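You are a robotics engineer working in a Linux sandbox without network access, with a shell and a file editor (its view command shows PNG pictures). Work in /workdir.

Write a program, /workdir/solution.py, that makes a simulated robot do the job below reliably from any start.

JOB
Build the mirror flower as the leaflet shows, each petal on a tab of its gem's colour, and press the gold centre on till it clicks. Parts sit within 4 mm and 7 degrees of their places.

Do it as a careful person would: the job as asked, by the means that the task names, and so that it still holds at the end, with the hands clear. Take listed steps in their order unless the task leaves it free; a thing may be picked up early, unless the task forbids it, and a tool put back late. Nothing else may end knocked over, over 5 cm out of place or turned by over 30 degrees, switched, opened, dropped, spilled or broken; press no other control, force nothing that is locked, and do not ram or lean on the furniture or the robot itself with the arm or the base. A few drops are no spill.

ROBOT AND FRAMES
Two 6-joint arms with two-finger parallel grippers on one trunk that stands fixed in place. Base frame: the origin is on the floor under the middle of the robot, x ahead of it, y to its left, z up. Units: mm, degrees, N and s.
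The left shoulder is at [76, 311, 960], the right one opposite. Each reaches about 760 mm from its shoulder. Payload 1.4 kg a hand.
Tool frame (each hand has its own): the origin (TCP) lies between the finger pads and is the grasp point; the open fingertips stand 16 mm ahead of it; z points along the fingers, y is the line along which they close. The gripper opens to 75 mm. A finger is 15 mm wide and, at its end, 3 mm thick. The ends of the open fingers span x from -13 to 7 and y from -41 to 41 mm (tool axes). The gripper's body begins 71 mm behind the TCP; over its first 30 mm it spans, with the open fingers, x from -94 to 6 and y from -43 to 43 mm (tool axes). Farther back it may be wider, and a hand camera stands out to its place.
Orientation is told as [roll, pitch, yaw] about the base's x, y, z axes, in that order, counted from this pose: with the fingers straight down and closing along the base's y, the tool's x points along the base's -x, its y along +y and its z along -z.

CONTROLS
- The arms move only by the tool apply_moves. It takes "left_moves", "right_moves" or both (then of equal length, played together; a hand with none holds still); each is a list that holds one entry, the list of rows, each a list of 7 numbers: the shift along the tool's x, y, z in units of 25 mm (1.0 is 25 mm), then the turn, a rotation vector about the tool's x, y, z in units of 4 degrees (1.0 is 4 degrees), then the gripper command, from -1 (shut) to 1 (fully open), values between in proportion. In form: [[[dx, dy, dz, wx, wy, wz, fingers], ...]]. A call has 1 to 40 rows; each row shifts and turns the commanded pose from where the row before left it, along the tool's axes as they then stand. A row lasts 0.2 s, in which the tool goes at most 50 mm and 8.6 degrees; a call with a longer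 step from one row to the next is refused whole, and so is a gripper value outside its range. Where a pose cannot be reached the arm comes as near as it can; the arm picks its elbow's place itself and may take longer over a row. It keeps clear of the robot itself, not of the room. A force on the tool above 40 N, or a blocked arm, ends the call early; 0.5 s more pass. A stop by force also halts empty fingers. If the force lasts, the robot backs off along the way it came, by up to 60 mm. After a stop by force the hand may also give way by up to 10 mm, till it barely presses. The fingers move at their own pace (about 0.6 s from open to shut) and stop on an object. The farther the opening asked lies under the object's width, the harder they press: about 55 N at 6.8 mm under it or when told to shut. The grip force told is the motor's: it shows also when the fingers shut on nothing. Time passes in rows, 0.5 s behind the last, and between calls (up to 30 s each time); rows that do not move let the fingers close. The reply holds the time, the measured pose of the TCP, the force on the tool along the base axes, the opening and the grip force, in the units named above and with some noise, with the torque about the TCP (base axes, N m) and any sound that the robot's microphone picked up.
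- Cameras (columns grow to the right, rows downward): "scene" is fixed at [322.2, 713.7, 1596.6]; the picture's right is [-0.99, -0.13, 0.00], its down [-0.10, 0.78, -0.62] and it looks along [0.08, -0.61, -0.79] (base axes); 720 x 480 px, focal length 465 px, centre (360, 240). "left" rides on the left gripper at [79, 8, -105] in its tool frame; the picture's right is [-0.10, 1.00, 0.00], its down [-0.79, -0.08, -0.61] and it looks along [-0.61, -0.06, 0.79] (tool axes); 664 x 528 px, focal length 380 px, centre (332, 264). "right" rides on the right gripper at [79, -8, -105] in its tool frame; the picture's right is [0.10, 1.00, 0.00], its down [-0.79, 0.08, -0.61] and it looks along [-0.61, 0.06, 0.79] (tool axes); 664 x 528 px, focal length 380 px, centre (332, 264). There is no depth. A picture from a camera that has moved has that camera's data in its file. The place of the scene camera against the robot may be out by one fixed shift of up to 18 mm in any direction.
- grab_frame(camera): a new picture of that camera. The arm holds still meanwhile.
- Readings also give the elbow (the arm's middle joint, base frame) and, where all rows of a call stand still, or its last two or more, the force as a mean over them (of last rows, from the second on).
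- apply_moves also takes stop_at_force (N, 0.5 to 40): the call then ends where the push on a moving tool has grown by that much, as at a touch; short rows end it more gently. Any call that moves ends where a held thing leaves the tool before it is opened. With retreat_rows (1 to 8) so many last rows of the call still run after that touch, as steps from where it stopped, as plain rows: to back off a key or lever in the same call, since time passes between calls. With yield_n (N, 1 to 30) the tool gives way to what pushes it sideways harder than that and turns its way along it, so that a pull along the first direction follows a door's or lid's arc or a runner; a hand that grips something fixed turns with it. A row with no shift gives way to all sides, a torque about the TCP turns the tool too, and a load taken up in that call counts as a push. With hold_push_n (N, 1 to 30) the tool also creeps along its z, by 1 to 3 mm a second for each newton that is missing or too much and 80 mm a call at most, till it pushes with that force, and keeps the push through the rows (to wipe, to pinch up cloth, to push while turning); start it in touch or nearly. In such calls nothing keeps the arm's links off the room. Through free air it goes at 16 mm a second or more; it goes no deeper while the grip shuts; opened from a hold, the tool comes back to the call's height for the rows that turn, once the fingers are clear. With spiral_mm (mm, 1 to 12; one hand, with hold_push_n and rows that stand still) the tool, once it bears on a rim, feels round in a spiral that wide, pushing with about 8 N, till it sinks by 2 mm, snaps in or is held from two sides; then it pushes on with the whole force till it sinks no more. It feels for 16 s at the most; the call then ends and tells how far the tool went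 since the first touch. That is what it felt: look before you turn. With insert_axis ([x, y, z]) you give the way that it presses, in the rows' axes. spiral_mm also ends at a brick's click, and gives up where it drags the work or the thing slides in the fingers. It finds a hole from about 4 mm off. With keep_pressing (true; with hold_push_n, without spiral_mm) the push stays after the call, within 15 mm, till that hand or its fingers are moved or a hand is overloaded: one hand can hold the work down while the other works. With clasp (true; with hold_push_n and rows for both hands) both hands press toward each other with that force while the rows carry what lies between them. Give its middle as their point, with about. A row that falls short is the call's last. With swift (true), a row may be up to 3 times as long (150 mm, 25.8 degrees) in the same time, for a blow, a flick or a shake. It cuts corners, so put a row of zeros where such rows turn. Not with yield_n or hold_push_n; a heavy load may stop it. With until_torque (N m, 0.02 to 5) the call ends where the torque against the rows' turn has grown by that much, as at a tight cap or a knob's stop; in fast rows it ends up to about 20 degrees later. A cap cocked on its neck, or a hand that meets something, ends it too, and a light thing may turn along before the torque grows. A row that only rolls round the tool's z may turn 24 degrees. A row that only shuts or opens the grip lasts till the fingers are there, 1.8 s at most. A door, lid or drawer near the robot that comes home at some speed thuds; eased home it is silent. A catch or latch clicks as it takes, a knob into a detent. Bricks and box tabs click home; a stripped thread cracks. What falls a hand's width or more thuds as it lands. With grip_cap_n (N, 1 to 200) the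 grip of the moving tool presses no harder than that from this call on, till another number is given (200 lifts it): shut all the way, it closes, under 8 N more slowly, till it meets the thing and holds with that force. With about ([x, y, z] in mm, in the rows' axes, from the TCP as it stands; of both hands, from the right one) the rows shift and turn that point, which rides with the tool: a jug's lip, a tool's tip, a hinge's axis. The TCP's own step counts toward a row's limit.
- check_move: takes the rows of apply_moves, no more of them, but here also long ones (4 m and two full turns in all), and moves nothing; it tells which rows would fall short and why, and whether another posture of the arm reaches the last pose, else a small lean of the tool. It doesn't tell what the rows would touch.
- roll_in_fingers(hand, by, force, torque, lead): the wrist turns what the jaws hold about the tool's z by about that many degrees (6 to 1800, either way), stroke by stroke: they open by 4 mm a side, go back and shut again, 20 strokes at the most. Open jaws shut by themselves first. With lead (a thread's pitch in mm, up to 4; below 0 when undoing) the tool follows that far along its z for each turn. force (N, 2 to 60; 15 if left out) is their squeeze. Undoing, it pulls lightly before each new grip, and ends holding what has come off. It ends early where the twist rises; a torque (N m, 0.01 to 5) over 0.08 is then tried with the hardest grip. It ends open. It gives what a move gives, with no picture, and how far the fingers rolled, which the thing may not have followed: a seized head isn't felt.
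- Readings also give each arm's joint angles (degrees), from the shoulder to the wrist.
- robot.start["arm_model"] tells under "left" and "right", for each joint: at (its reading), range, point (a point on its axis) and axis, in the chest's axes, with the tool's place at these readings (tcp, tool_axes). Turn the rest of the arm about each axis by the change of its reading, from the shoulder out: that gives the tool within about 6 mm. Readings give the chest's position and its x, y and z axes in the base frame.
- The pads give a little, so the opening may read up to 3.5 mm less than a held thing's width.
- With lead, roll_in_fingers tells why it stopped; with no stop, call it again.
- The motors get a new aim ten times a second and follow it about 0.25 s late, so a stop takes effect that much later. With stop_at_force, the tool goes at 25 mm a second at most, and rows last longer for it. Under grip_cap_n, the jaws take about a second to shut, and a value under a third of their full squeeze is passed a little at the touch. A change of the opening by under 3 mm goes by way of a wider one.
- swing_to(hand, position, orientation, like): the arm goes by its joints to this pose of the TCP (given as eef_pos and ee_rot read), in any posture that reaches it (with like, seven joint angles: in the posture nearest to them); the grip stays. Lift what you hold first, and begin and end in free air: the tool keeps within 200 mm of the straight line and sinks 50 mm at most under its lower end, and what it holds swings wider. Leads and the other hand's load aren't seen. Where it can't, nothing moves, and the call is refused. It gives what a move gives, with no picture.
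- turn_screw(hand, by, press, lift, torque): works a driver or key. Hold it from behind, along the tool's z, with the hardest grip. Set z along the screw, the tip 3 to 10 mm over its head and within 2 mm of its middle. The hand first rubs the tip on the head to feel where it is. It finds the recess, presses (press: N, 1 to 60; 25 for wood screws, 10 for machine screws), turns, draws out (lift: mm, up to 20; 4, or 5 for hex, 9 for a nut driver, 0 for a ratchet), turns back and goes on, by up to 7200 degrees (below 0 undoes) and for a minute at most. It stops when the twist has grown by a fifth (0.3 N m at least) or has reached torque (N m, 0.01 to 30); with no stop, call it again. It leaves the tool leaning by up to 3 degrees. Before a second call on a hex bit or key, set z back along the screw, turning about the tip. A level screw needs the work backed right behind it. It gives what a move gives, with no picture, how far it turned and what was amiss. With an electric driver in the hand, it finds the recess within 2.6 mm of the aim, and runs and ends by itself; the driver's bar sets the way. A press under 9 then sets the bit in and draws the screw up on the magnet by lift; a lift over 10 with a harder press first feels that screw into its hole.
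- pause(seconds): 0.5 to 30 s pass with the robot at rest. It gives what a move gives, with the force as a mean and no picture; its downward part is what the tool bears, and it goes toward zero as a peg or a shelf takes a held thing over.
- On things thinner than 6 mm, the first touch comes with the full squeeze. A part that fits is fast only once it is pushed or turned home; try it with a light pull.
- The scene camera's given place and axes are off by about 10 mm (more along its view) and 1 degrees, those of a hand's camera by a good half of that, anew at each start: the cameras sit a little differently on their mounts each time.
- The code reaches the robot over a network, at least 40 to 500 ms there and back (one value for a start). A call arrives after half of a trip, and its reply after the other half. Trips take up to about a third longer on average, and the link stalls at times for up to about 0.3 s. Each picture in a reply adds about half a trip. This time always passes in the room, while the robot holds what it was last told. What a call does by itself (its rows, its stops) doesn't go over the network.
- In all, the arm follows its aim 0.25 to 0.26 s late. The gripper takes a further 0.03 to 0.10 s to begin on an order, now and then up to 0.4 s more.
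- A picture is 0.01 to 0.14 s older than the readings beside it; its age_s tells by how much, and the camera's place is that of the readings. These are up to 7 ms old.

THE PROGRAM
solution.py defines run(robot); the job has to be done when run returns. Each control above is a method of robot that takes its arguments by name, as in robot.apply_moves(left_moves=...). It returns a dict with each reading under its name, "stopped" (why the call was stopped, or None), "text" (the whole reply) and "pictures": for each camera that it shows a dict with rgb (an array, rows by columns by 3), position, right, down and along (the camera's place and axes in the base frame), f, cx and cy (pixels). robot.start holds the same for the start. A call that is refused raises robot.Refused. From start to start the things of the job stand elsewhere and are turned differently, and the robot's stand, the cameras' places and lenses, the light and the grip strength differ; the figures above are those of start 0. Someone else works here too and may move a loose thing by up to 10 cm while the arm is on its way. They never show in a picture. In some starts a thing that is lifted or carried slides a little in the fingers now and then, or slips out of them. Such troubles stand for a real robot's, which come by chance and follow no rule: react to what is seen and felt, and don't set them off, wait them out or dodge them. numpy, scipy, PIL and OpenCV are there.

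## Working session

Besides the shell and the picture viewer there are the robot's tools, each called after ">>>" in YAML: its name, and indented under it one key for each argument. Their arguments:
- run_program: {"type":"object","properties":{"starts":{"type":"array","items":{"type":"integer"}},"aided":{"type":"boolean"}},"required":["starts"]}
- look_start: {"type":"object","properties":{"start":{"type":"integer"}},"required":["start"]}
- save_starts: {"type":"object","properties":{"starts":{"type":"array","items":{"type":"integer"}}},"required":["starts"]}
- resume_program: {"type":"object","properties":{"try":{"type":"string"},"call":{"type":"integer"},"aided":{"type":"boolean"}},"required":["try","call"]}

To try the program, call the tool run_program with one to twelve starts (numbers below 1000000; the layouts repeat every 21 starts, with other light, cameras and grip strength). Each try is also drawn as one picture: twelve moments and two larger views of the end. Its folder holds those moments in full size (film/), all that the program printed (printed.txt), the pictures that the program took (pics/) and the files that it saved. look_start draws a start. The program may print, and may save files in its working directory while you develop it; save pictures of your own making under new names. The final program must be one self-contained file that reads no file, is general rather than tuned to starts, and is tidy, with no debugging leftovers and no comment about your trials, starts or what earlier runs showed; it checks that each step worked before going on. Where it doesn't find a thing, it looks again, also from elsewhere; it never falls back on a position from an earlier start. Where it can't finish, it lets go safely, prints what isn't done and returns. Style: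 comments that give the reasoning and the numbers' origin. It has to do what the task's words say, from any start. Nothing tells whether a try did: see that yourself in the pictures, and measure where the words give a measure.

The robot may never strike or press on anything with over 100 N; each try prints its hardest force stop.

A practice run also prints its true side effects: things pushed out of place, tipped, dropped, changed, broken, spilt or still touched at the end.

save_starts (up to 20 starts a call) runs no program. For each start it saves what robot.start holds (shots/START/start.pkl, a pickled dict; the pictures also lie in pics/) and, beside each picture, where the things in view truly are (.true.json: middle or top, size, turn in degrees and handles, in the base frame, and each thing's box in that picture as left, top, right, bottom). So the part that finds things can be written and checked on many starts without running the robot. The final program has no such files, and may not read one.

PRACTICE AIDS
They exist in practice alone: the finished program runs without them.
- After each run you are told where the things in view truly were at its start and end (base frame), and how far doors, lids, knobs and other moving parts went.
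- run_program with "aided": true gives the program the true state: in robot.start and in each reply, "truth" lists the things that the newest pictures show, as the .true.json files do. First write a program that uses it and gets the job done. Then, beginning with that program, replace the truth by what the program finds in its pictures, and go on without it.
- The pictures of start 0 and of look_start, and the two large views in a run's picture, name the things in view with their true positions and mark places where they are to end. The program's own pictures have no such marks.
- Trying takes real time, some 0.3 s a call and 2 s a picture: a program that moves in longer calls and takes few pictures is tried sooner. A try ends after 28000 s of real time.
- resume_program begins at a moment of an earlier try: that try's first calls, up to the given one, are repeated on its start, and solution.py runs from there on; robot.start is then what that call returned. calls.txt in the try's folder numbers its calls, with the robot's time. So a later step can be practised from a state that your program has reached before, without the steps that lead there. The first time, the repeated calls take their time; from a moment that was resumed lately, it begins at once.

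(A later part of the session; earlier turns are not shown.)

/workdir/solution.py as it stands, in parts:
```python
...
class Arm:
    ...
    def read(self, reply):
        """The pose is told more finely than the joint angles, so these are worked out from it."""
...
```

```bash
cd /workdir/src; cat g_job.py dev.py
```

```text
# ---------------------------------------------------------------------------------------------
# The job.
# ---------------------------------------------------------------------------------------------

TRAVEL = 75   # the tool's height over the disc on its way: a held part clears the peg by 30 mm
# Views of the disc that set the joints far apart: distance, height, twist and lean of the hand.
DISC_VIEWS = [(30, 150, 0, 0), (10, 110, 50, 10), (10, 80, 85, 0), (20, 100, 0, 30),
              (10, 110, -50, 10), (10, 80, -85, 0)]
# Places to look at on an arm's side, from the disc's middle, and the hand's twist for each.
SURVEY = [(0, 300, 0), (40, 330, 22), (60, 220, -15), (-70, 430, 0), (-70, 170, 0), (170, 330, 0),
          (130, 130, 15), (0, 0, 0), (-60, -40, 25), (30, 560, 0)]
# Degrees and mm to which the fingers are set over a knob, and a hole over its post.
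ROUGH = np.array([2.5, 2.5, 3, 1.7, 1.7, 4])
FINE = np.array([2, 2, 1.3, .8, .8, 2])


def facing(arm, target, distance, height, twisted=0, lean=0):
    """A pose that looks at the target from the shoulder's side, drawn in till it is in reach."""
    heading = bearing(target - shoulder(arm.side)) + twisted
    T = shift(*target) @ rz(heading) @ shift(-distance, 0, height) @ hand(0, lean)
    inward = (shoulder(arm.side) - T[:3, 3])[:2]
    poses = [shift(*inward * t) @ T for t in np.arange(0, .7, .02)]
    return next((T for T in poses if arm.room(T) > 4), poses[0])


class Job:
    def __init__(self, robot):
        self.robot, self.calibration = robot, Calibration()
        self.arms = [Arm(robot, name, self.calibration.errors(name)) for name in ("left", "right")]
        self.bench = Bench(self.calibration)
        self.planner = Planner(self.arms, self.bench)
        self.disc = self.calibration.disc
        self.arm = None    # the one that is out over the table
        self.held = None   # the part in its fingers, with its pose in the tool's frame

    # ---- getting about ----

    @staticmethod
    def parked(arm):
        return shift(250, 470 * arm.side, 940) @ hand(20 * arm.side, 0)

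    def travel(self, goal):
        level = self.disc()[2, 3] + TRAVEL
        start = self.arm.tool()
        above = [shift(z=level - T[2, 3]) @ T for T in (start, goal) if T[2, 3] < level - 8]
        self.arm.move(*above, goal)

    def use(self, arm):
        """One arm works at a time, while the other waits well off to its side."""
        if self.arm not in (None, arm):
            self.arm.aperture = FULL_OPENING
            self.travel(self.parked(self.arm))
        self.arm = arm

    # ---- looking ----

    def calibrate(self, arm):
        """Find the camera on the hand, the disc on the table and the errors of the arm."""
        self.use(arm)
        for distance, twisted in itertools.product((230, 130, 320), (0, 25, -25)):
            arm.move(facing(arm, self.disc()[:3, 3], distance, 200, twisted))
            if arm.find_fingers() and self.learn_disc():
                break
        else:
            raise Trouble(f"the {arm.name} camera doesn't find the disc")
        good = 0
        for view in DISC_VIEWS:
            arm.move(facing(arm, self.disc()[:3, 3], *view))
            good += self.learn_disc()
        if good < 3:
            raise Trouble(f"the {arm.name} camera doesn't show the disc well enough")

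    def learn_disc(self):
        fit = spot_disc(self.arm.look(), self.arm.camera(), self.disc())
        ok = fit is not None and self.calibration.learn(self.arm, fit)
        note("disc", ok=ok, share=fit and share(fit), surprise=fit and self.calibration.surprise)
        return ok

    def look(self):
        shown = self.bench.observe(self.arm.look(), self.arm.camera())
        note("look", shown=[tuple(p) for p in shown], camera=self.arm.camera())
        return shown

    def survey(self, arm, x, y, twisted):
        self.use(arm)
        arm.aperture = 0   # shut fingers hide the least
        self.travel(facing(arm, self.disc()[:3, 3] + (x, y * arm.side, 0), 170, 250, twisted, 15))
        self.look()

    def look_back(self, twisted=0):
        """Look from higher up at the place under the hand."""
        below = np.r_[self.arm.tool()[:2, 3], self.disc()[2, 3]]
        self.travel(facing(self.arm, below, 15, 140, twisted))
        self.arm.grip(0)
        self.look()

    def search(self, kind, wanted):
        """Look from one place after another till so many loose parts of a kind are known."""
        for views in SURVEY[1:3] + SURVEY[:1], SURVEY[3:]:
            for arm in sorted(self.arms, key=lambda arm: arm is not self.arm):
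                for view in views:
                    if len(self.bench.parts(kind)) >= min(wanted, len(self.bench.free_seats(kind))):
                        return
                    self.survey(arm, *view)

    def inspect(self, kind):
        """See that the gems of a finished layer are all still at their places."""
        unseen = {k for k in self.bench.filled if KIND_OF[k] == kind}
        for twisted in 0, 50, -50:
            self.arm.aperture = FULL_OPENING
            self.travel(facing(self.arm, self.disc()[:3, 3], -20, 170, twisted, 5))
            unseen -= self.bench.tinted_seats(self.arm.look(), self.arm.camera(), .3)
            note("inspect", unseen=set(unseen))
            if not unseen:
                break
        self.bench.filled -= unseen

    def find_held(self, picture, known=True):
        """Fit the held part, and mask it out of the picture. Where its pose in the fingers is
        known already, that stands unless another fits clearly better, as it does after a slide."""
        arm, (kind, held) = self.arm, self.held
        if arm.opening < KNOB_WIDTH[kind] - 6:
            raise Trouble(f"a {NAME[kind]} has slipped out of the fingers")
        C, guess = shift(*KNOB[kind]), inv(arm.mount) @ held
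        stayed = picture.fit(PART[kind], guess, [.15] * 3 + [.07] * 3, (2, 2), KNOB[kind])
        turns = np.eye(4), rz(15), rz(-15), ry(12), ry(-12), rx(12), rx(-12)
        fit = best_fit((picture.fit(PART[kind], guess @ C @ turn @ inv(C), [4, 4, 6, 3, 3, 3],
                                    reaches, KNOB[kind])
                        for turn in turns for reaches in ((6, 3, 2, 2), (18, 12, 8, 5, 3, 2, 2))), .6)
        note("held", kind=kind, fit=tuple(fit), stayed=share(stayed), change=apart(guess, fit.pose, KNOB[kind]), mount=arm.mount)
        if known and fit.hits.sum() < 1.15 * stayed.hits.sum():
            fit = stayed
        if not is_found(fit, .33):
            raise Trouble(f"the {NAME[kind]} in the fingers doesn't show clearly")
        self.held = Part(kind, arm.mount @ fit.pose)
        picture.hide(fit.pose, BULK[kind])

    def sight(self, goal):
        """The tool pose that would put the held part at its goal on the disc. Part and disc come
        from one picture, so the arm's errors drop out."""
        picture = self.arm.look()
        self.find_held(picture)
        fit = self.bench.find_disc(picture, self.arm.camera())
        if not is_found(fit):
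            raise Trouble("the tabs don't show clearly")
        self.calibration.learn(self.arm, fit)
        return self.arm.camera() @ fit.pose @ goal @ inv(self.held.pose)

    # ---- handling ----

    def pick(self, carry):
        """Grip a part by its knob; False if it no longer lies where the plan has it."""
        arm, (kind, lying) = carry.arm, carry.part
        arm.aperture = OPENING[kind]
        self.travel(shift(z=40) @ lying @ carry.grasp)
        near = [part for part in self.look() if part.kind == kind
                and abs(apart(lying, part.pose, KNOB[kind])).max() < 14]
        if not near:
            self.bench.forget(carry.part)
            return False
        goal = near[0].pose @ carry.grasp
        if arm.room(goal) < 2:
            return False
        arm.move(shift(z=16) @ goal, pace=12)
        arm.settle(shift(z=16) @ goal, PAD, np.diag(1 / ROUGH), tries=3)
        # A petal's plate stops the soft arm at the right height.
        arm.move(shift(z=0 if kind == "gold" else -1.5) @ goal, pace=8)
        held = inv(arm.tool()) @ near[0].pose
        note("down", miss=arm.miss(goal, PAD))
        arm.grip(0)
        self.bench.forget(near[0])
        if abs(arm.opening - KNOB_WIDTH[kind]) > 5:
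            raise Trouble(f"the fingers missed a {NAME[kind]}")
        # The closing fingers centre the knob.
        self.held = Part(kind, shift(y=-put(held, KNOB[kind])[1]) @ held)
        arm.move(shift(z=50) @ arm.tool(), pace=20)
        self.find_held(arm.look(), known=False)
        return True

    def let_go(self):
        self.arm.grip(KNOB_WIDTH[self.held.kind] + 15)
        self.held = None

    def set_down(self, spot):
        """Lay the held part on the mat."""
        arm, (kind, held) = self.arm, self.held
        self.travel(shift(z=15) @ spot @ inv(held))
        arm.move(shift(z=-2) @ spot @ inv(held), pace=8)
        self.let_go()
        self.bench.loose.append(Part(kind, spot))
        arm.move(shift(z=42) @ arm.tool(), pace=20)

    def poise(self, goal):
        """Hold the part's hole 4 mm over its post, on the arc on which the shoulder will lower it.
        Returns the tool's pose where the two meet."""
        arm, kind = self.arm, self.held.kind
        for look in range(5):
            entry = shift(z=POST[kind] - SEAT[kind]) @ self.sight(goal)
            hole = put(self.held.pose, HOLE[kind])
            dip = arm.dip(hole)
            poised = arm.tool(arm.solve(entry) + SHOULDER_DIP * 4 / dip[2])
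            # To be too high or too low along that arc hardly matters.
            weights = np.diag(1 / FINE)
            weights[3:5, 5] = -dip[:2] / dip[2] / FINE[3:5]
            miss = arm.miss(poised, hole)
            note("poise", miss=miss, weighted=weights @ miss)
            if abs(weights @ miss).max() < 1.3 + .15 * look:
                break
            if abs(miss).max() > 4.5:
                arm.move(poised, pace=8)
            arm.settle(poised, hole, weights, tries=4)
        return entry

    def thread(self, goal):
        """Lower the held part's hole over its post."""
        arm, kind = self.arm, self.held.kind
        post = POST[kind] - SEAT[kind]
        self.travel(shift(z=post + 14) @ self.disc() @ goal @ inv(self.held.pose))
        for _ in range(3):
            entry, hole = self.poise(goal), put(self.held.pose, HOLE[kind])
            # The soft arm turns the 6 mm too many into a push of a newton or two.
            arm.sink(entry, hole, post + 6)
            note("sunk", left=arm.miss(shift(z=-post) @ entry, hole))
            if arm.miss(entry, hole)[5] > 4.5:
                return
            arm.move(shift(z=14) @ entry, pace=8)
        raise Trouble(f"a {NAME[kind]} won't go over its post")

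    def press(self):
        """Push the centre straight down, harder each time, till it snaps."""
        arm = self.arm
        down = (arm.tool()[:3, :3].T @ (0, 0, -1)).tolist()
        for push, wiggle in (12, {}), (18, {}), (26, {}), (26, {"spiral_mm": 2}):
            if not arm.snapped:
                arm.play([arm.command] * 12, hold_push_n=push, insert_axis=down, **wiggle)
                note("push", push=push, snapped=arm.snapped, force=arm.reply[arm.name + "_ft_force"])
        if not arm.snapped:
            raise Trouble("the centre didn't snap on")
        self.bench.fastened = True

    def carry(self, carry):
        self.use(carry.arm)
        note("carry", text=f"{carry.arm.name} {carry.part.kind} {knob(carry.part)} -> {carry.seat} turn {wrap(heading_of(carry.grasp)):.0f} lean {180 - slope(carry.grasp):.0f}")
        if not self.pick(carry):
            return self.look_back()
        if carry.seat is None:
            return self.set_down(self.disc() @ carry.goal)
        self.arm.snapped = False
        self.thread(carry.goal)
        if carry.part.kind == "gold":
            self.press()
            self.let_go()
            self.arm.rise(45)
        else:
            self.let_go()
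            self.arm.move(shift(z=45) @ self.arm.tool(), pace=20)
        self.look()
        for twisted in 0, 40:
            if carry.seat not in self.bench.filled:
                self.look_back(twisted)

    def recover(self):
        """After a step went wrong: get clear, and lay down what is still held."""
        arm = self.arm
        self.planner.failed.append(arm.tool())
        arm.rise(np.clip(self.disc()[2, 3] + TRAVEL - arm.tool()[2, 3], 0, 60))
        if self.held and arm.opening > KNOB_WIDTH[self.held.kind] - 6:
            spots = self.planner.spots(self.held.kind)
            tools = spots @ inv(self.held.pose)
            cost = self.planner.strain(arm, self.held.kind, tools)
            self.set_down(spots[np.argmin(cost + np.linalg.norm(
                (tools - arm.tool())[:, :3, 3], axis=1) / 500)])
        self.held = None
        self.look_back()

    def mount(self, kind):
        """Fill the seats of one kind."""
        self.search(kind, 5)
        for _ in range(TRIES):
            if not self.bench.free_seats(kind) and kind != "gold":
                self.inspect(kind)
            if not self.bench.free_seats(kind):
                return
            self.search(kind, 1)
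            if not self.bench.free_seats(kind):
                continue
            carry = self.bench.parts(kind) and self.planner.next_carry(kind)
            if not carry:
                raise Trouble(f"no {NAME[kind]} is found within reach")
            try:
                self.carry(carry)
            except Trouble as trouble:
                print("Trying again:", trouble)
                self.recover()
        raise Trouble("too many tries")

    def work(self):
        for arm in self.arms:
            arm.swing(self.parked(arm))
        for arm in self.arms[::-1]:
            self.calibrate(arm)
            self.survey(arm, *SURVEY[0])
        for kind in ORDER:
            self.mount(kind)


ORDER = list(NAME)
TRIES = 12


def run(robot):
    job = Job(robot)
    try:
        job.work()
    except Trouble as trouble:
        print("Not done:", trouble)
    job.use(None)


# ---- development wrapper (not part of the final program) ----
import pickle, time, traceback
np.set_printoptions(precision=2, suppress=True, linewidth=200)
def _bare(o):
    return {**o, "pictures": {c: {k: v for k, v in p.items() if k != "rgb"} for c, p in (o.get("pictures") or {}).items()}}
class _Logged:
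    def __init__(s, robot):
        s._r = robot; s.start = robot.start; s.Refused = robot.Refused; s.log = [("start", {}, _bare(robot.start))]
    def __getattr__(s, name):
        def call(**kw):
            try: o = getattr(s._r, name)(**kw)
            except s.Refused as e:
                s.log.append((name, kw, {"refused": str(e)})); raise
            s.log.append((name, kw, _bare(o))); return o
        return call
NOTES = []
def note(tag, **kw):
    NOTES.append((tag, len(_R.log) - 1 if hasattr(_R, "log") else 0, kw))
_main = run
def run(robot):
    global _R
    _R = _Logged(robot); t = time.time()
    try: _main(_R)
    except Exception: traceback.print_exc(file=__import__("sys").stdout)
    finally:
        print("calls", len(_R.log), "real", round(time.time() - t), "cpu", round(time.process_time()))
        with open("log.pkl", "wb") as f: pickle.dump((_R.log, NOTES), f)
```

```bash
cd /workdir; cat build.sh; ./build.sh e_bench f_plan g_job dev; wc -l solution.py; python3 -c "import ast;ast.parse(open('solution.py').read())"; ls runs; cat show.py
```

```text
#!/bin/bash
# usage: build.sh module... ; appends the development wrapper
cd /workdir; cat src/a_geo.py src/b_shapes.py src/c_vision.py src/d_arm.py $(for m in "$@"; do echo src/$m.py; done) > solution.py; python3 -m py_compile solution.py
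1352 solution.py
002_start1
003_start0
004_start0
005_start0
005_start15
005_start5
006_start0
006_start2
007_start0
008_start2
009_start1
009_start4
009_start5
"""python3 show.py run [tags]: the notes of a run"""
exec(open('solution.py').read());exec(open('dbg.py').read())
log,N=load(sys.argv[1])
for tag,i,k in N:
    if sys.argv[2:] and tag not in sys.argv[2:]: continue
    o=[]
    for a,v in k.items():
        if a=='fit': f=Fit(*v);o.append(f'share {share(f):.2f}/{f.seen.sum():.0f}')
        elif a=='shown': o.append(' '.join(f'{p[0][0]}{np.int32(knob(Part(*p)).round())}' for p in v))
        elif a in('camera','mount'): pass
        else: o.append(f'{a} {round(float(v),2) if isinstance(v,(float,np.floating)) else v}')
    print(i,tag,*o)
```

>>> run_program:
  starts: [3]
  aided: false

```text
start 3: the program ran to its end; ended at 650 s after 316 calls; force stops 0; side effects: none; picture: runs/010_start3/film.png
truly, at the start (base frame, mm): large flower petal middle [388.0, 497.0, 755.0], turned -153.0 degrees; large flower petal middle [380.0, 333.0, 758.0], turned -90.0 degrees; large flower petal middle [369.0, 244.0, 758.0], turned 90.0 degrees; large flower petal middle [566.0, 464.0, 758.0], turned -114.0 degrees; large flower petal middle [549.0, 277.0, 758.0], turned -100.0 degrees; small flower petal middle [313.0, -204.0, 758.0], turned -10.0 degrees; small flower petal middle [432.0, -224.0, 758.0], turned -105.0 degrees; small flower petal middle [581.0, -385.0, 756.0], turned -31.0 degrees; small flower petal middle [523.0, -259.0, 758.0], turned -4.0 degrees; small flower petal middle [621.0, -252.0, 758.0], turned -94.0 degrees; gold flower centre middle [462.0, -358.0, 755.0], turned -78.0 degrees; marble disc middle [467.0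, 50.0, 765.0], turned -90.0 degrees; green project board middle [455.0, 50.0, 748.0], turned -90.0 degrees
truly, at the end (base frame, mm): large flower petal middle [412.0, 11.0, 768.0], turned 127.0 degrees; large flower petal middle [484.0, 113.0, 768.0], turned -16.0 degrees; large flower petal middle [412.0, 89.0, 768.0], turned 54.0 degrees; large flower petal middle [485.0, -12.0, 768.0], turned -162.0 degrees; large flower petal middle [531.0, 50.0, 768.0], turned -90.0 degrees; small flower petal middle [448.0, -2.0, 775.0], turned 163.0 degrees; small flower petal middle [510.0, 18.0, 775.0], turned -126.0 degrees; small flower petal middle [448.0, 103.0, 775.0], turned 18.0 degrees; small flower petal middle [409.0, 50.0, 775.0], turned 90.0 degrees; small flower petal middle [509.0, 83.0, 775.0], turned -54.0 degrees; gold flower centre middle [465.0, 50.0, 780.0], turned 44.0 degrees
calls 317 real 870 cpu 55
```

View /workdir/runs/010_start3/film.png

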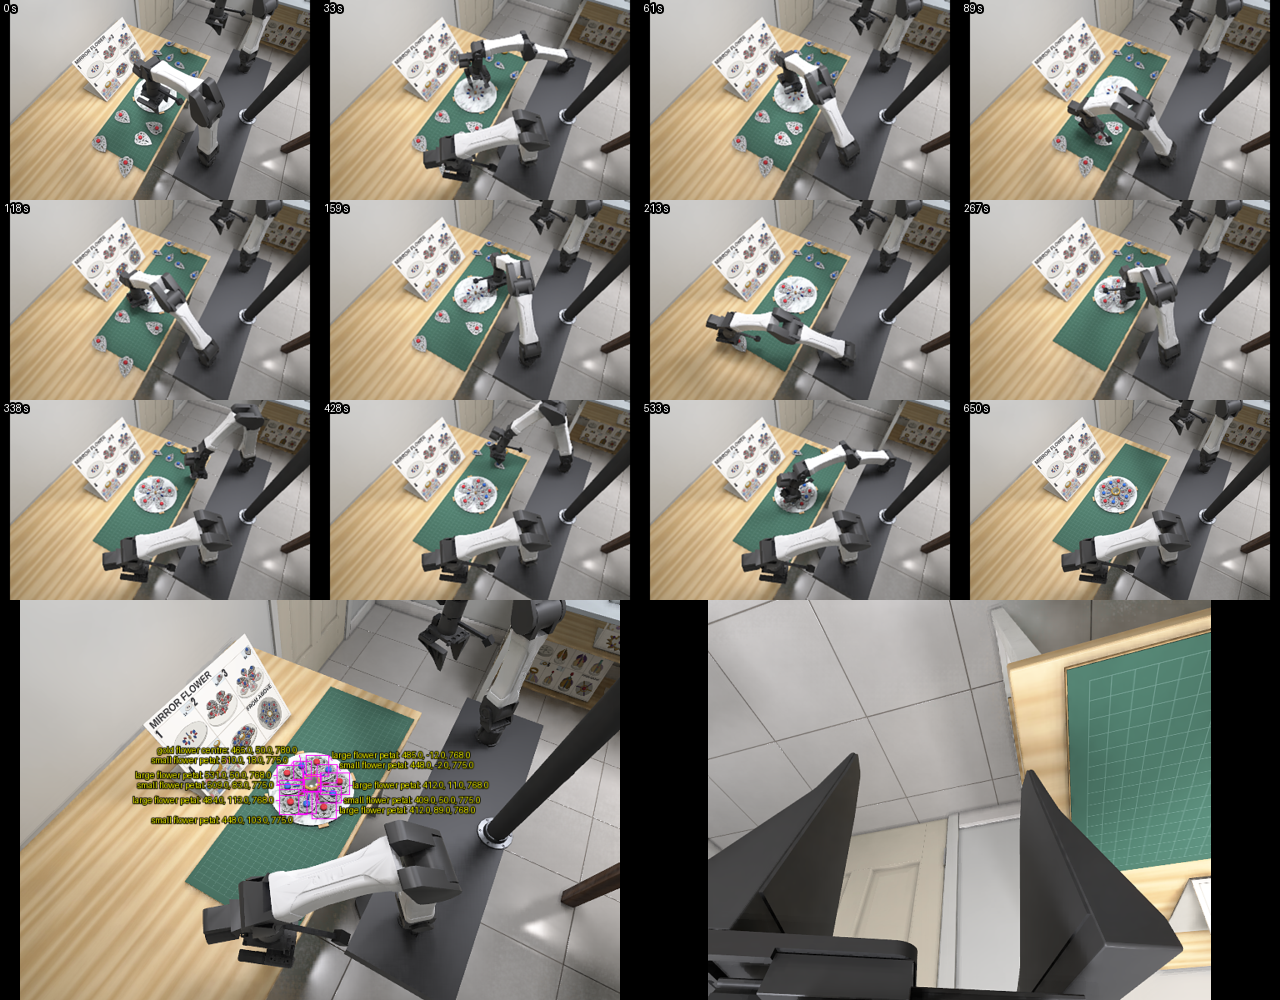

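```bash
cd /workdir; cat runs/010_start3/printed.txt; python3 show.py 010_start3 carry down held poise sunk seated inspect push look | cut -c1-220
```

```text
calls 317 real 870 cpu 55
19 look b[ 309 -189  758] b[ 441 -231  759] b[ 518 -245  759] b[ 584 -374  759] g[ 456 -362  752]
37 seated k 3 share 0.12/92 off [ 0.07 -0.04 -0.03 -0.01 -0.61  0.36] knob 0.0 tab 0.62
37 look r[338 254 762] r[390 342 763] r[388 488 762] r[556 283 762] r[574 464 762]
37 carry text left red [389.6  342.05 762.83] -> 2 turn -15 lean 0
39 look r[336 251 761] r[388 339 762] r[570 459 763]
41 down miss [ 0.06 -0.07  0.05  0.88  0.78  0.44]
44 held kind red share 0.96/303 stayed 0.76 change [-0.16  0.11  0.05 -0.27  0.15 -0.62]
46 held kind red share 0.67/302 stayed 0.65 change [ 0.15 -0.09 -0.07 -0.02 -0.1  -0.1 ]
46 poise miss [  0.75  -0.41   0.28  -0.35   4.37 -13.5 ] weighted [ 0.38 -0.21  0.22  6.25  3.5  -6.75]
51 held kind red share 0.68/303 stayed 0.68 change [ 0.09  0.05 -0.12 -0.01 -0.05  0.01]
51 poise miss [-0.07  0.19 -0.8   0.52  0.41  0.85] weighted [-0.03  0.09 -0.62  0.19  0.65  0.43]
52 sunk left [ 0.17 -0.23 -1.02  2.5   0.11 -0.05]
55 seated k 2 share 0.60/287 off [-0.29 -0.22  2.3  -0.41 -0.13  0.76] knob 0.86 tab 0.83
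55 look r[555 274 764]
55 carry text left red [387.71 487.61 761.55] -> 6 turn 15 lean 0
57 look r[383 486 764] r[335 255 762] r[567 463 765]
59 down miss [-0.14  0.09 -0.09  0.45 -0.6   0.68]
62 held kind red share 0.94/299 stayed 0.45 change [ 0.51  0.03  1.01  0.14  0.04 -0.64]
64 held kind red share 0.59/299 stayed 0.58 change [-0.22 -0.14  0.08 -0.03  0.14 -0.05]
64 poise miss [-0.8  -0.04  0.68 -1.06 -1.19 -9.23] weighted [-0.4  -0.02  0.53  1.88 -5.08 -4.61]
69 held kind red share 0.60/299 stayed 0.58 change [-0.34  0.55  0.03 -0.02  0.17 -0.09]
69 poise miss [ 0.07  0.59 -1.01 -0.56  0.06 -0.55] weighted [ 0.04  0.3  -0.78 -0.5  -0.14 -0.28]
70 sunk left [-0.42  0.34 -1.02 -0.41 -1.48 -0.92]
73 seated k 6 share 0.66/290 off [-0.01 -0.05  1.03 -0.65  0.13  0.78] knob 0.73 tab 0.8
73 look b[ 435 -227  768]
73 carry text left red [555.16 274.23 764.07] -> 0 turn -15 lean 20
75 look r[557 274 765]
78 down miss [ 0.04  0.44  0.09 -3.33  1.07 -1.79]
81 held kind red share 0.90/301 stayed 0.37 change [-0.   -0.17  0.21  0.11  0.1   0.99]
83 held kind red share 0.75/300 stayed 0.75 change [-0.08  0.08 -0.05 -0.05  0.02  0.  ]
83 poise miss [ -0.2    0.28   0.4    0.2    3.98 -12.86] weighted [-0.1   0.14  0.31  5.34  2.24 -6.43]
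89 held kind red share 0.67/300 stayed 0.67 change [ 0.    0.28 -0.12 -0.12  0.05  0.06]
89 poise miss [ 0.39 -0.16  0.42  0.3   1.42 -0.02] weighted [ 0.2  -0.08  0.32  0.38  1.77 -0.01]
91 held kind red share 0.66/299 stayed 0.66 change [ 0.01  0.21 -0.1  -0.08  0.03  0.05]
91 poise miss [-0.07  0.07  0.38 -0.5  -0.23  0.07] weighted [-0.03  0.03  0.3  -0.66 -0.28  0.04]
92 sunk left [-0.05 -0.09  0.32  0.14  0.07 -0.07]
95 seated k 0 share 0.55/288 off [ 0.01  0.06 -0.51 -0.28 -0.04  0.83] knob 0.7 tab 0.87
95 look 
95 carry text left red [566.55 463.19 764.72] -> 8 turn 45 lean 20
97 look r[573 455 765]
99 down miss [ 0.02  0.46  0.09 -2.9  -0.09 -1.96]
102 held kind red share 0.84/300 stayed 0.81 change [-0.18 -0.58 -0.3   0.15  0.12 -0.35]
104 held kind red share 0.79/298 stayed 0.78 change [ 0.03  0.45  0.34  0.02 -0.02  0.01]
104 poise miss [ -0.52   0.18   0.36   2.8    0.79 -11.67] weighted [-0.26  0.09  0.28  7.63 -2.35 -5.83]
109 held kind red share 0.73/299 stayed 0.73 change [ 0.12  0.54  0.51 -0.06 -0.09  0.16]
109 poise miss [ 0.17 -0.19  0.16  1.05  0.61  0.97] weighted [ 0.08 -0.1   0.12  0.95  1.06  0.48]
110 sunk left [-0.01  0.   -0.03  0.84  0.66 -0.22]
113 seated k 8 share 0.48/314 off [ 0.7  -0.23  0.11 -0.26 -0.35  0.43] knob 0.72 tab 0.93
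113 look b[ 513 -241  767] b[ 589 -393  760]
113 carry text left red [334.76 255.19 762.02] -> 4 turn 75 lean 0
115 look r[336 247 765]
118 down miss [-0.33 -0.16  0.49  0.56  1.26  0.2 ]
121 held kind red share 0.96/284 stayed 0.94 change [-0.31 -0.29 -0.06 -0.02  0.11 -0.25]
123 held kind red share 0.73/284 stayed 0.74 change [ 0.03 -0.07  0.    0.02  0.04 -0.02]
123 poise miss [-0.14 -0.78  0.02  0.07  1.62 -8.54] weighted [-0.07 -0.39  0.01  3.83 -0.91 -4.27]
127 held kind red share 0.82/283 stayed 0.82 change [-0.02  0.07  0.01 -0.04  0.11 -0.2 ]
127 poise miss [-0.51 -0.22  0.32  0.84 -1.09  1.81] weighted [-0.25 -0.11  0.24  0.21 -0.7   0.9 ]
128 sunk left [-0.66 -0.02  0.46 -0.2  -0.54 -0.5 ]
131 seated k 4 share 0.79/278 off [ 0.18 -0.2  -0.36 -0.4  -0.61  0.9 ] knob 0.82 tab 0.77
131 look 
133 inspect unseen {4}
135 inspect unseen set()
137 look 
139 look b[ 498 -220  767]
141 look 
144 look b[ 303 -192  768] b[ 434 -233  769] b[ 577 -373  768] b[ 511 -246  767] g[ 453 -361  755]
146 look b[ 435 -229  770] b[ 513 -243  768] b[ 577 -371  769] g[ 453 -361  757]
148 look b[ 304 -190  770] b[ 434 -230  771] b[ 512 -244  769] b[ 576 -372  770] g[ 453 -360  758]
150 look b[ 302 -194  771] b[ 432 -235  772] b[ 510 -248  770] g[ 452 -364  760]
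152 look b[ 304 -188  772] b[ 435 -229  773] b[ 577 -371  772] b[ 513 -243  771] g[ 454 -359  761]
154 look b[ 509 -247  769] b[ 573 -373  771] b[ 627 -257  759]
154 carry text right blue [ 304.16 -187.94  772.18] -> 7 turn 45 lean 0
156 look b[ 306 -185  770]
161 down miss [ 0.71 -0.44 -0.23  2.64  2.23  2.26]
164 held kind blue share 0.88/246 stayed 0.6 change [ 1.29  0.55 -0.41  0.49  0.68 -2.11]
167 held kind blue share 0.73/248 stayed 0.73 change [ 0.45 -0.32 -0.06  0.1  -0.01 -0.26]
167 poise miss [  0.2   -1.12   0.21   1.15   1.26 -10.57] weighted [ 0.1  -0.56  0.16  5.61  4.11 -5.29]
173 held kind blue share 0.78/249 stayed 0.79 change [ 0.02  0.11  0.28  0.16  0.04 -0.15]
173 poise miss [-0.06 -0.51  0.69  1.19  0.03  2.8 ] weighted [-0.03 -0.25  0.53  0.31 -0.68  1.4 ]
174 sunk left [-0.18 -0.54  0.64  1.96 -1.16 -0.59]
177 seated k 7 share 0.78/250 off [ 0.25 -0.68  0.53 -0.5   0.36  1.03] knob 0.82 tab 0.84
177 look 
177 carry text right blue [ 509.37 -246.75  769.  ] -> 5 turn -45 lean 10
179 look b[ 435 -232  766] b[ 511 -246  766] b[ 625 -256  761]
183 down miss [ 0.03  0.34  0.25 -0.72  0.88 -1.2 ]
186 held kind blue share 0.88/259 stayed 0.82 change [-1.28  0.31  0.19  0.3   0.01 -0.6 ]
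188 held kind blue share 0.80/260 stayed 0.79 change [ 0.05  0.42 -0.41  0.17 -0.07 -0.  ]
188 poise miss [ 0.28 -0.63  0.27 -0.79  2.29 -8.95] weighted [ 0.14 -0.32  0.21  1.65  5.91 -4.48]
191 held kind blue share 0.80/259 stayed 0.79 change [-0.2  -0.03 -0.25  0.21 -0.13 -0.08]
191 poise miss [-0.04 -0.3  -0.02  0.23  0.07  0.76] weighted [-0.02 -0.15 -0.02  0.06 -0.18  0.38]
192 sunk left [ 0.05 -0.24  0.04  0.49  0.84 -0.7 ]
195 seated k 5 share 0.78/265 off [-0.23 -0.42  0.06 -0.09  0.62  1.2 ] knob 0.95 tab 0.91
195 look 
195 carry text right blue [ 435.36 -232.    766.15] -> 9 turn 45 lean 20
197 look b[ 437 -230  767]
199 down miss [-0.24 -0.65  0.08  2.19  0.18  1.05]
202 held kind blue share 0.88/226 stayed 0.1 change [ 1.1  -0.73 -0.62 -0.28 -0.23 -1.14]
204 held kind blue share 0.73/225 stayed 0.72 change [ 0.23 -0.17 -0.17  0.08  0.04 -0.17]
204 poise miss [ 0.71 -0.51  0.43 -1.96  3.94 -8.91] weighted [ 0.35 -0.26  0.33  0.59  7.02 -4.46]
210 held kind blue share 0.72/225 stayed 0.71 change [ 0.31 -0.67 -0.63  0.13  0.2  -0.23]
210 poise miss [-0.48  0.04  0.09 -0.31 -0.97  1.04] weighted [-0.24  0.02  0.07 -0.76 -1.47  0.52]
212 held kind blue share 0.73/226 stayed 0.73 change [ 0.43 -0.81 -0.68  0.23  0.23 -0.3 ]
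212 poise miss [-0.28  0.14 -0.55 -0.27 -0.51  0.82] weighted [-0.14  0.07 -0.42 -0.63 -0.84  0.41]
213 sunk left [-1.34  1.15 -0.5  -4.2  -4.31 -9.56]
215 held kind blue share 0.70/226 stayed 0.68 change [ 0.07  0.18 -0.25  0.09  0.05 -0.18]
215 poise miss [  0.46  -0.24  -0.2    0.79   2.63 -12.07] weighted [ 0.23 -0.12 -0.15  5.01  6.1  -6.03]
221 held kind blue share 0.75/226 stayed 0.73 change [ 0.08 -1.18 -1.29  0.21  0.2  -0.21]
221 poise miss [-0.15 -0.33  0.82  2.21  0.93  2.52] weighted [-0.07 -0.17  0.63  1.86  0.53  1.26]
226 held kind blue share 0.66/226 stayed 0.64 change [-0.2  -0.92 -0.86  0.1  -0.29  0.43]
226 poise miss [-0.59  0.63  0.3  -0.31 -0.85 -3.1 ] weighted [-0.3   0.31  0.23  0.69 -0.3  -1.55]
227 sunk left [-0.46  0.34  0.27  1.87  0.16  0.19]
230 seated k 9 share 0.64/264 off [ 0.46 -0.58  0.03 -0.41 -0.09  0.91] knob 0.74 tab 0.94
230 look 
230 carry text right blue [ 572.68 -372.57  771.03] -> 3 turn -45 lean 20
232 look b[ 574 -374  766] b[ 622 -258  761]
234 down miss [ 0.21  0.04 -0.02  0.22  0.52 -0.49]
237 held kind blue share 0.80/238 stayed 0.25 change [-0.29  0.26 -0.82  0.67 -0.24 -0.91]
239 held kind blue share 0.64/242 stayed 0.68 change [ 0.04 -0.11  0.35 -0.08  0.23  0.1 ]
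239 poise miss [ 0.62 -0.29  0.14 -0.65  4.53 -8.85] weighted [ 0.31 -0.14  0.11  1.6   8.3  -4.43]
245 held kind blue share 0.72/240 stayed 0.68 change [ 0.07 -0.86  1.1  -0.14  0.11  0.1 ]
245 poise miss [-0.54  0.33 -0.06 -1.44 -0.83 -1.01] weighted [-0.27  0.17 -0.05 -1.52 -0.72 -0.5 ]
250 held kind blue share 0.78/242 stayed 0.79 change [ 0.01 -0.8   1.   -0.13  0.05  0.1 ]
250 poise miss [ 0.29 -0.19 -0.31  1.9   2.58  6.41] weighted [ 0.15 -0.1  -0.24  0.48  1.14  3.2 ]
256 held kind blue share 0.68/242 stayed 0.72 change [ 0.06 -0.49  0.8  -0.16  0.19  0.05]
256 poise miss [ 0.06  1.55 -0.35 -4.73 -2.18 -5.55] weighted [ 0.03  0.77 -0.27 -4.41 -1.04 -2.77]
262 held kind blue share 0.69/242 stayed 0.69 change [-0.18 -0.59  0.72 -0.14  0.18  0.13]
262 poise miss [-1.5   0.66  0.32 -3.62 -5.1  -9.43] weighted [-0.75  0.33  0.25 -2.01 -3.61 -4.72]
267 sunk left [-0.24  0.07  0.59  0.85  0.69 -0.68]
270 seated k 3 share 0.67/273 off [-0.26 -0.84 -0.06 -0.55  0.32  0.91] knob 0.93 tab 0.95
270 look 
270 carry text right blue [ 622.11 -258.    761.1 ] -> 1 turn 15 lean 30
272 look b[ 624 -254  761]
275 look g[ 446 -359  761]
275 carry text right blue [ 624.42 -253.55  760.97] -> 1 turn 15 lean 35
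277 look b[ 625 -253  763]
279 down miss [-0.07  0.3  -0.17 -0.03  0.48 -2.35]
282 held kind blue share 0.83/205 stayed 0.48 change [ 0.18 -0.49 -0.72 -0.31 -0.01 -0.33]
284 held kind blue share 0.73/206 stayed 0.72 change [ 0.45 -0.21  0.06 -0.19 -0.14  0.17]
284 poise miss [ -0.18  -0.44  -0.37   0.13  -0.94 -14.14] weighted [-0.09 -0.22 -0.29  4.23  2.2  -7.07]
290 held kind blue share 0.63/205 stayed 0.62 change [ 0.26 -0.17  0.11 -0.12 -0.04  0.12]
290 poise miss [-0.14 -0.04  0.11  1.39  0.78  2.15] weighted [-0.07 -0.02  0.08  1.07  0.41  1.07]
291 sunk left [-0.38  0.23  0.21  0.24  0.74  0.46]
294 seated k 1 share 0.69/221 off [ 0.22 -0.07 -0.28 -0.41 -0.02  0.93] knob 0.84 tab 0.91
294 look 
296 inspect unseen set()
296 carry text right gold [ 446.33 -359.3   760.61] -> 10 turn -75 lean 20
298 look g[ 450 -358  760]
301 down miss [ 0.25 -0.41  0.3  -0.63  1.99 -0.51]
304 held kind gold share 0.95/238 stayed 0.12 change [-0.04  0.11  0.01  0.09  0.32 -1.01]
306 held kind gold share 0.76/238 stayed 0.76 change [-0.01 -0.04  0.61  0.03 -0.22 -0.17]
306 poise miss [  0.26  -0.75  -0.1    1.03   1.29 -12.39] weighted [ 0.13 -0.37 -0.08  4.96  4.88 -6.2 ]
309 held kind gold share 0.77/238 stayed 0.76 change [-0.24 -0.18  0.62  0.15 -0.44 -0.33]
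309 poise miss [-0.08 -0.28  0.08  0.76  0.79  0.33] weighted [-0.04 -0.14  0.06  0.84  0.89  0.16]
310 sunk left [-0.32  0.07  0.1  -0.4   0.5   0.62]
315 seated k 10 share 0.78/240 off [ 0.48 -0.08  0.03  0.2   0.36 -0.24] knob 0.67 tab True
315 look 
```

```bash
cd /workdir; python3 show.py 010_start3 poise pulse sunk | awk '$1>=200 && $1<=268' | cut -c1-200; cat t3.py; python3 show.py 010_start3 blob | awk '$1==19 || ($1>=136 && $1<=154)'; ls runs/010_start3/pics | head -80 | tr '\n' ' '
```

```text
204 poise miss [ 0.71 -0.51  0.43 -1.96  3.94 -8.91] weighted [ 0.35 -0.26  0.33  0.59  7.02 -4.46]
206 pulse change [ 0.   -0.26  0.    0.   -0.61  0.46] short [ 0.02  0.01 -0.54  0.38  0.41  0.08]
207 pulse change [ 0.   -0.26  0.    0.    0.35  0.19] short [-0.11 -0.11 -0.54  0.08  0.03 -0.13]
208 pulse change [ 0.   -0.38  0.   -0.46  0.24 -0.51] short [ 0.01  0.03 -0.55  0.44  0.03  0.17]
209 pulse change [ 0.   -0.24  0.    0.    0.    0.  ] short [-0.02 -0.23  0.41 -0.22 -0.    0.03]
210 poise miss [-0.48  0.04  0.09 -0.31 -0.97  1.04] weighted [-0.24  0.02  0.07 -0.76 -1.47  0.52]
211 pulse change [ 0.    0.    0.    0.    0.   -0.77] short [-0.03  0.1  -0.14  0.1  -0.02 -0.06]
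212 poise miss [-0.28  0.14 -0.55 -0.27 -0.51  0.82] weighted [-0.14  0.07 -0.42 -0.63 -0.84  0.41]
213 sunk left [-1.34  1.15 -0.5  -4.2  -4.31 -9.56]
215 poise miss [  0.46  -0.24  -0.2    0.79   2.63 -12.07] weighted [ 0.23 -0.12 -0.15  5.01  6.1  -6.03]
217 pulse change [ 0.   -0.36  0.   -0.89 -0.45  0.12] short [ 0.    0.44 -1.54  0.08 -0.42  0.05]
218 pulse change [ 0.   -0.32  0.   -1.07 -0.42  0.09] short [ 0.04 -0.43  0.35 -0.49  0.53 -0.14]
219 pulse change [ 0.   -0.27  0.    0.    0.59  0.55] short [-0.08 -0.04 -0.38  0.33 -0.02  0.  ]
220 pulse change [ 0.   -0.23  0.    0.    0.2   0.  ] short [ 0.04  0.06 -0.43  0.05  0.05  0.01]
221 poise miss [-0.15 -0.33  0.82  2.21  0.93  2.52] weighted [-0.07 -0.17  0.63  1.86  0.53  1.26]
222 pulse change [ 0.   -0.26  0.   -0.42  0.   -0.56] short [-0.03 -0.29  0.04 -0.07 -0.1  -0.1 ]
223 pulse change [ 0.   -0.27  0.    0.    0.    0.  ] short [-0.01 -0.14 -0.24  0.12 -0.   -0.01]
224 pulse change [ 0.   -0.26  0.    0.    0.    0.  ] short [ 0.01 -0.06 -0.38  0.32  0.05  0.03]
225 pulse change [ 0.   -0.24  0.    0.    0.    0.  ] short [-0.08  0.39 -0.19  0.2  -0.16 -0.03]
226 poise miss [-0.59  0.63  0.3  -0.31 -0.85 -3.1 ] weighted [-0.3   0.31  0.23  0.69 -0.3  -1.55]
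227 sunk left [-0.46  0.34  0.27  1.87  0.16  0.19]
239 poise miss [ 0.62 -0.29  0.14 -0.65  4.53 -8.85] weighted [ 0.31 -0.14  0.11  1.6   8.3  -4.43]
241 pulse change [ 0.   -0.36  0.   -0.49 -0.85  0.  ] short [ 0.    0.41 -1.05  1.17  0.1   0.04]
242 pulse change [0.   0.   0.   0.39 0.   0.  ] short [-0.2  -0.05  0.15  0.33 -0.13 -0.25]
243 pulse change [ 0.    0.    0.    0.42  0.54 -0.19] short [ 0.01  0.16 -0.08  0.35  0.26  0.13]
244 pulse change [0.   0.   0.   0.32 0.18 0.  ] short [-0.03 -0.05  0.21 -0.   -0.09  0.  ]
245 poise miss [-0.54  0.33 -0.06 -1.44 -0.83 -1.01] weighted [-0.27  0.17 -0.05 -1.52 -0.72 -0.5 ]
246 pulse change [0.   0.   0.   0.24 0.   0.34] short [-0.05  0.3   0.6  -0.67  0.01 -0.01]
247 pulse change [ 0.    0.67  0.    0.    0.   -0.54] short [0.04 0.03 1.   0.13 0.06 0.13]
248 pulse change [0.   0.   0.95 0.   0.   0.37] short [-0.05 -0.6  -0.18 -0.28  0.01  0.15]
249 pulse change [ 0.   -0.62  0.   -0.39  0.   -0.1 ] short [ 0.05  0.12 -1.58  1.02 -0.02  0.08]
250 poise miss [ 0.29 -0.19 -0.31  1.9   2.58  6.41] weighted [ 0.15 -0.1  -0.24  0.48  1.14  3.2 ]
252 pulse change [ 0.    0.23  0.    0.    0.   -0.64] short [ 0.01 -0.2   1.25 -0.8  -0.02 -0.19]
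253 pulse change [0.   0.42 0.   0.   0.   0.  ] short [-0.1   0.18 -1.17 -0.11 -0.19 -0.09]
254 pulse change [ 0.   -0.39  0.   -0.94  0.   -0.28] short [-0.22 -0.27 -0.22 -0.15 -0.11 -0.14]
255 pulse change [ 0.    0.   -0.55  0.    0.65  0.  ] short [ 0.07  0.19  0.68  0.25 -0.07  0.05]
256 poise miss [ 0.06  1.55 -0.35 -4.73 -2.18 -5.55] weighted [ 0.03  0.77 -0.27 -4.41 -1.04 -2.77]
258 pulse change [0.   0.33 0.   0.32 0.37 0.  ] short [ 0.11  0.52 -1.49  0.27  0.04 -0.14]
259 pulse change [ 0.   -0.22  0.   -0.79 -0.27 -0.1 ] short [ 0.05 -0.26 -1.26  0.77 -0.04  0.1 ]
260 pulse change [ 0.   -0.89  0.    0.   -0.31 -0.31] short [ 0.05  0.77  0.67  0.61 -0.13 -0.17]
261 pulse change [0.   1.07 0.   0.93 0.   0.54] short [-0.01  0.19  1.46 -0.44  0.11 -0.12]
262 poise miss [-1.5   0.66  0.32 -3.62 -5.1  -9.43] weighted [-0.75  0.33  0.25 -2.01 -3.61 -4.72]
264 pulse change [ 0.    0.    0.   -0.74 -0.17 -0.15] short [ 0.05 -0.01 -0.27 -0.65 -0.    0.22]
265 pulse change [ 0.   -0.31  0.   -0.8  -0.22  0.  ] short [-0.03 -0.42  1.29 -0.68  0.09  0.  ]
266 pulse change [0.   0.24 0.   0.   0.41 0.72] short [ 0.05  0.28 -0.94  0.55 -0.08  0.03]
267 sunk left [-0.24  0.07  0.59  0.85  0.69 -0.68]
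exec(open('solution.py').read());exec(open('dbg.py').read())
def trace(log,name):
    """q and command after each call"""
    side=1 if name=='left' else -1;a=Arm.__new__(Arm);a.name=name;a.side=side;a.snapped=False
    out={};T=None
    for i,(n,kw,o) in enumerate(log):
        if n=='swing_to' and kw['hand']==name:
            r,p,y=kw['orientation'];T=shift(*kw['position'])@rz(y)@ry(p)@rx(r)@DOWN
        if n=='apply_moves' and name+'_moves' in kw:
            cs=[]
            for row in kw[name+'_moves'][0]: T=T@twist(np.r_[np.array(row[3:6])*4,np.array(row[:3])*25]);cs.append(backward(side,T))
            a.read(o);out[i]=(a.q.copy(),np.array(cs))
    return out
if __name__=='__main__':
    log,N=load(sys.argv[1]);name=sys.argv[2];side=1 if name=='left' else -1
    tr=trace(log,name)
    for i in range(int(sys.argv[3]),int(sys.argv[4])+1):
        if i in tr: q,c=tr[i];print(i,len(c),'q',q,'q-c',q-c[-1],'tcp',forward(side,q)[:3,3],log[i][2][name+'_width'])
        else: print(i,log[i][0])
19 blob kind red at [558.98 270.84 757.64] size 1.28 share 0.70/44
19 blob kind blue at [ 308.5  -189.04  757.64] size 1.32 share 0.72/95
19 blob kind blue at [ 440.96 -230.73  757.64] size 1.14 share 0.96/93
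19 blob kind blue at [ 516.88 -245.37  757.64] size 1.01 share 0.94/70
19 blob kind blue at [ 581.99 -374.03  757.64] size 1.14 share 0.75/65
19 blob kind gold at [ 455.43 -362.86  750.64] size 1.06 share 0.98/96
137 blob kind blue at [488.27  84.84 766.23] size 1.02 share 0.29/77
139 blob kind blue at [ 498.6  -222.09  766.23] size 1.25 share 0.96/46
139 blob kind blue at [ 603.34 -224.25  766.23] size 0.92 share 0.68/50
139 blob kind blue at [ 558.98 -342.67  766.23] size 1.26 share 0.92/25
141 blob kind blue at [437.66  16.45 766.23] size 0.76 share 0.36/45
144 blob kind blue at [ 303.33 -190.54  766.23] size 1.28 share 0.93/113
144 blob kind blue at [ 434.36 -232.24  766.23] size 1.05 share 0.94/101
144 blob kind blue at [ 575.36 -373.92  766.23] size 1.12 share 0.79/82
144 blob kind blue at [ 510.5  -246.18  766.23] size 1.02 share 0.96/78
144 blob kind blue at [ 619.76 -260.69  766.23] size 0.79 share 0.48/21
144 blob kind gold at [ 448.83 -362.37  759.23] size 1.04 share 0.95/110
146 blob kind blue at [ 436.41 -229.36  766.23] size 1.19 share 0.92/120
146 blob kind blue at [ 513.14 -243.9   766.23] size 1.04 share 0.95/94
146 blob kind blue at [ 576.94 -371.47  766.23] size 1.15 share 0.90/80
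146 blob kind blue at [ 621.51 -253.92  766.23] size 1.01 share 0.57/54
146 blob kind gold at [ 450.07 -360.66  759.23] size 1.14 share 0.97/116
148 blob kind blue at [ 304.69 -189.    766.23] size 1.32 share 0.90/91
148 blob kind blue at [ 435.83 -230.59  766.23] size 1.09 share 0.96/94
148 blob kind blue at [ 512.5  -244.56  766.23] size 1.01 share 0.96/74
148 blob kind blue at [ 577.72 -372.59  766.23] size 1.14 share 0.93/68
148 blob kind gold at [ 451.04 -360.65  759.23] size 1.04 share 0.98/96
150 blob kind blue at [ 304.07 -191.54  766.23] size 1.23 share 0.96/131
150 blob kind blue at [ 435.62 -233.23  766.23] size 1.11 share 0.99/79
150 blob kind blue at [ 511.87 -247.21  766.23] size 1.02 share 0.95/65
150 blob kind blue at [ 576.91 -376.37  766.23] size 0.95 share 0.80/25
150 blob kind blue at [ 618.34 -258.58  766.23] size 0.91 share 0.46/41
150 blob kind gold at [ 449.21 -363.37  759.23] size 1.0 share 0.92/75
152 blob kind blue at [ 306.4  -187.63  766.23] size 1.24 share 0.94/130
152 blob kind blue at [ 438.74 -228.81  766.23] size 1.09 share 0.94/88
152 blob kind blue at [ 580.54 -372.14  766.23] size 1.3 share 0.77/75
152 blob kind blue at [ 515.98 -243.5   766.23] size 1.1 share 0.93/82
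152 blob kind blue at [ 622.39 -253.89  766.23] size 1.13 share 0.53/51
152 blob kind gold at [ 452.87 -360.59  759.23] size 1.19 share 0.97/115
154 blob kind blue at [ 509.82 -246.7   766.23] size 1.16 share 0.93/126
154 blob kind blue at [ 574.36 -373.57  766.23] size 1.17 share 0.89/113
154 blob kind blue at [ 618.36 -257.31  766.23] size 1.0 share 0.58/81
000_left.json 000_left.png 000_right.json 000_right.png 000_scene.json 000_scene.png 005_right.json 005_right.png 006_right.json 006_right.png 008_right.json 008_right.png 011_right.json 011_right.png 013_right.json 013_right.png 016_right.json 016_right.png 018_right.json 018_right.png 021_right.json 021_right.png 024_right.json 024_right.png 028_left.json 028_left.png 029_left.json 029_left.png 032_left.json 032_left.png 034_left.json 034_left.png 037_left.json 037_left.png 040_left.json 040_left.png 042_left.json 042_left.png 045_left.json 045_left.png 048_left.json 048_left.png 051_left.json 051_left.png 057_left.json 057_left.png 060_left.json 060_left.png 066_left.json 066_left.png 071_left.json 071_left.png 074_left.json 074_left.png 080_left.json 080_left.png 082_left.json 082_left.png 088_left.json 088_left.png 093_left.json 093_left.png 096_left.json 096_left.png 103_left.json 103_left.png 105_left.json 105_left.png 112_left.json 112_left.png 114_left.json 114_left.png 119_left.json 119_left.png 121_left.json 121_left.png 127_left.json 127_left.png 130_left.json 130_left.png 
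```

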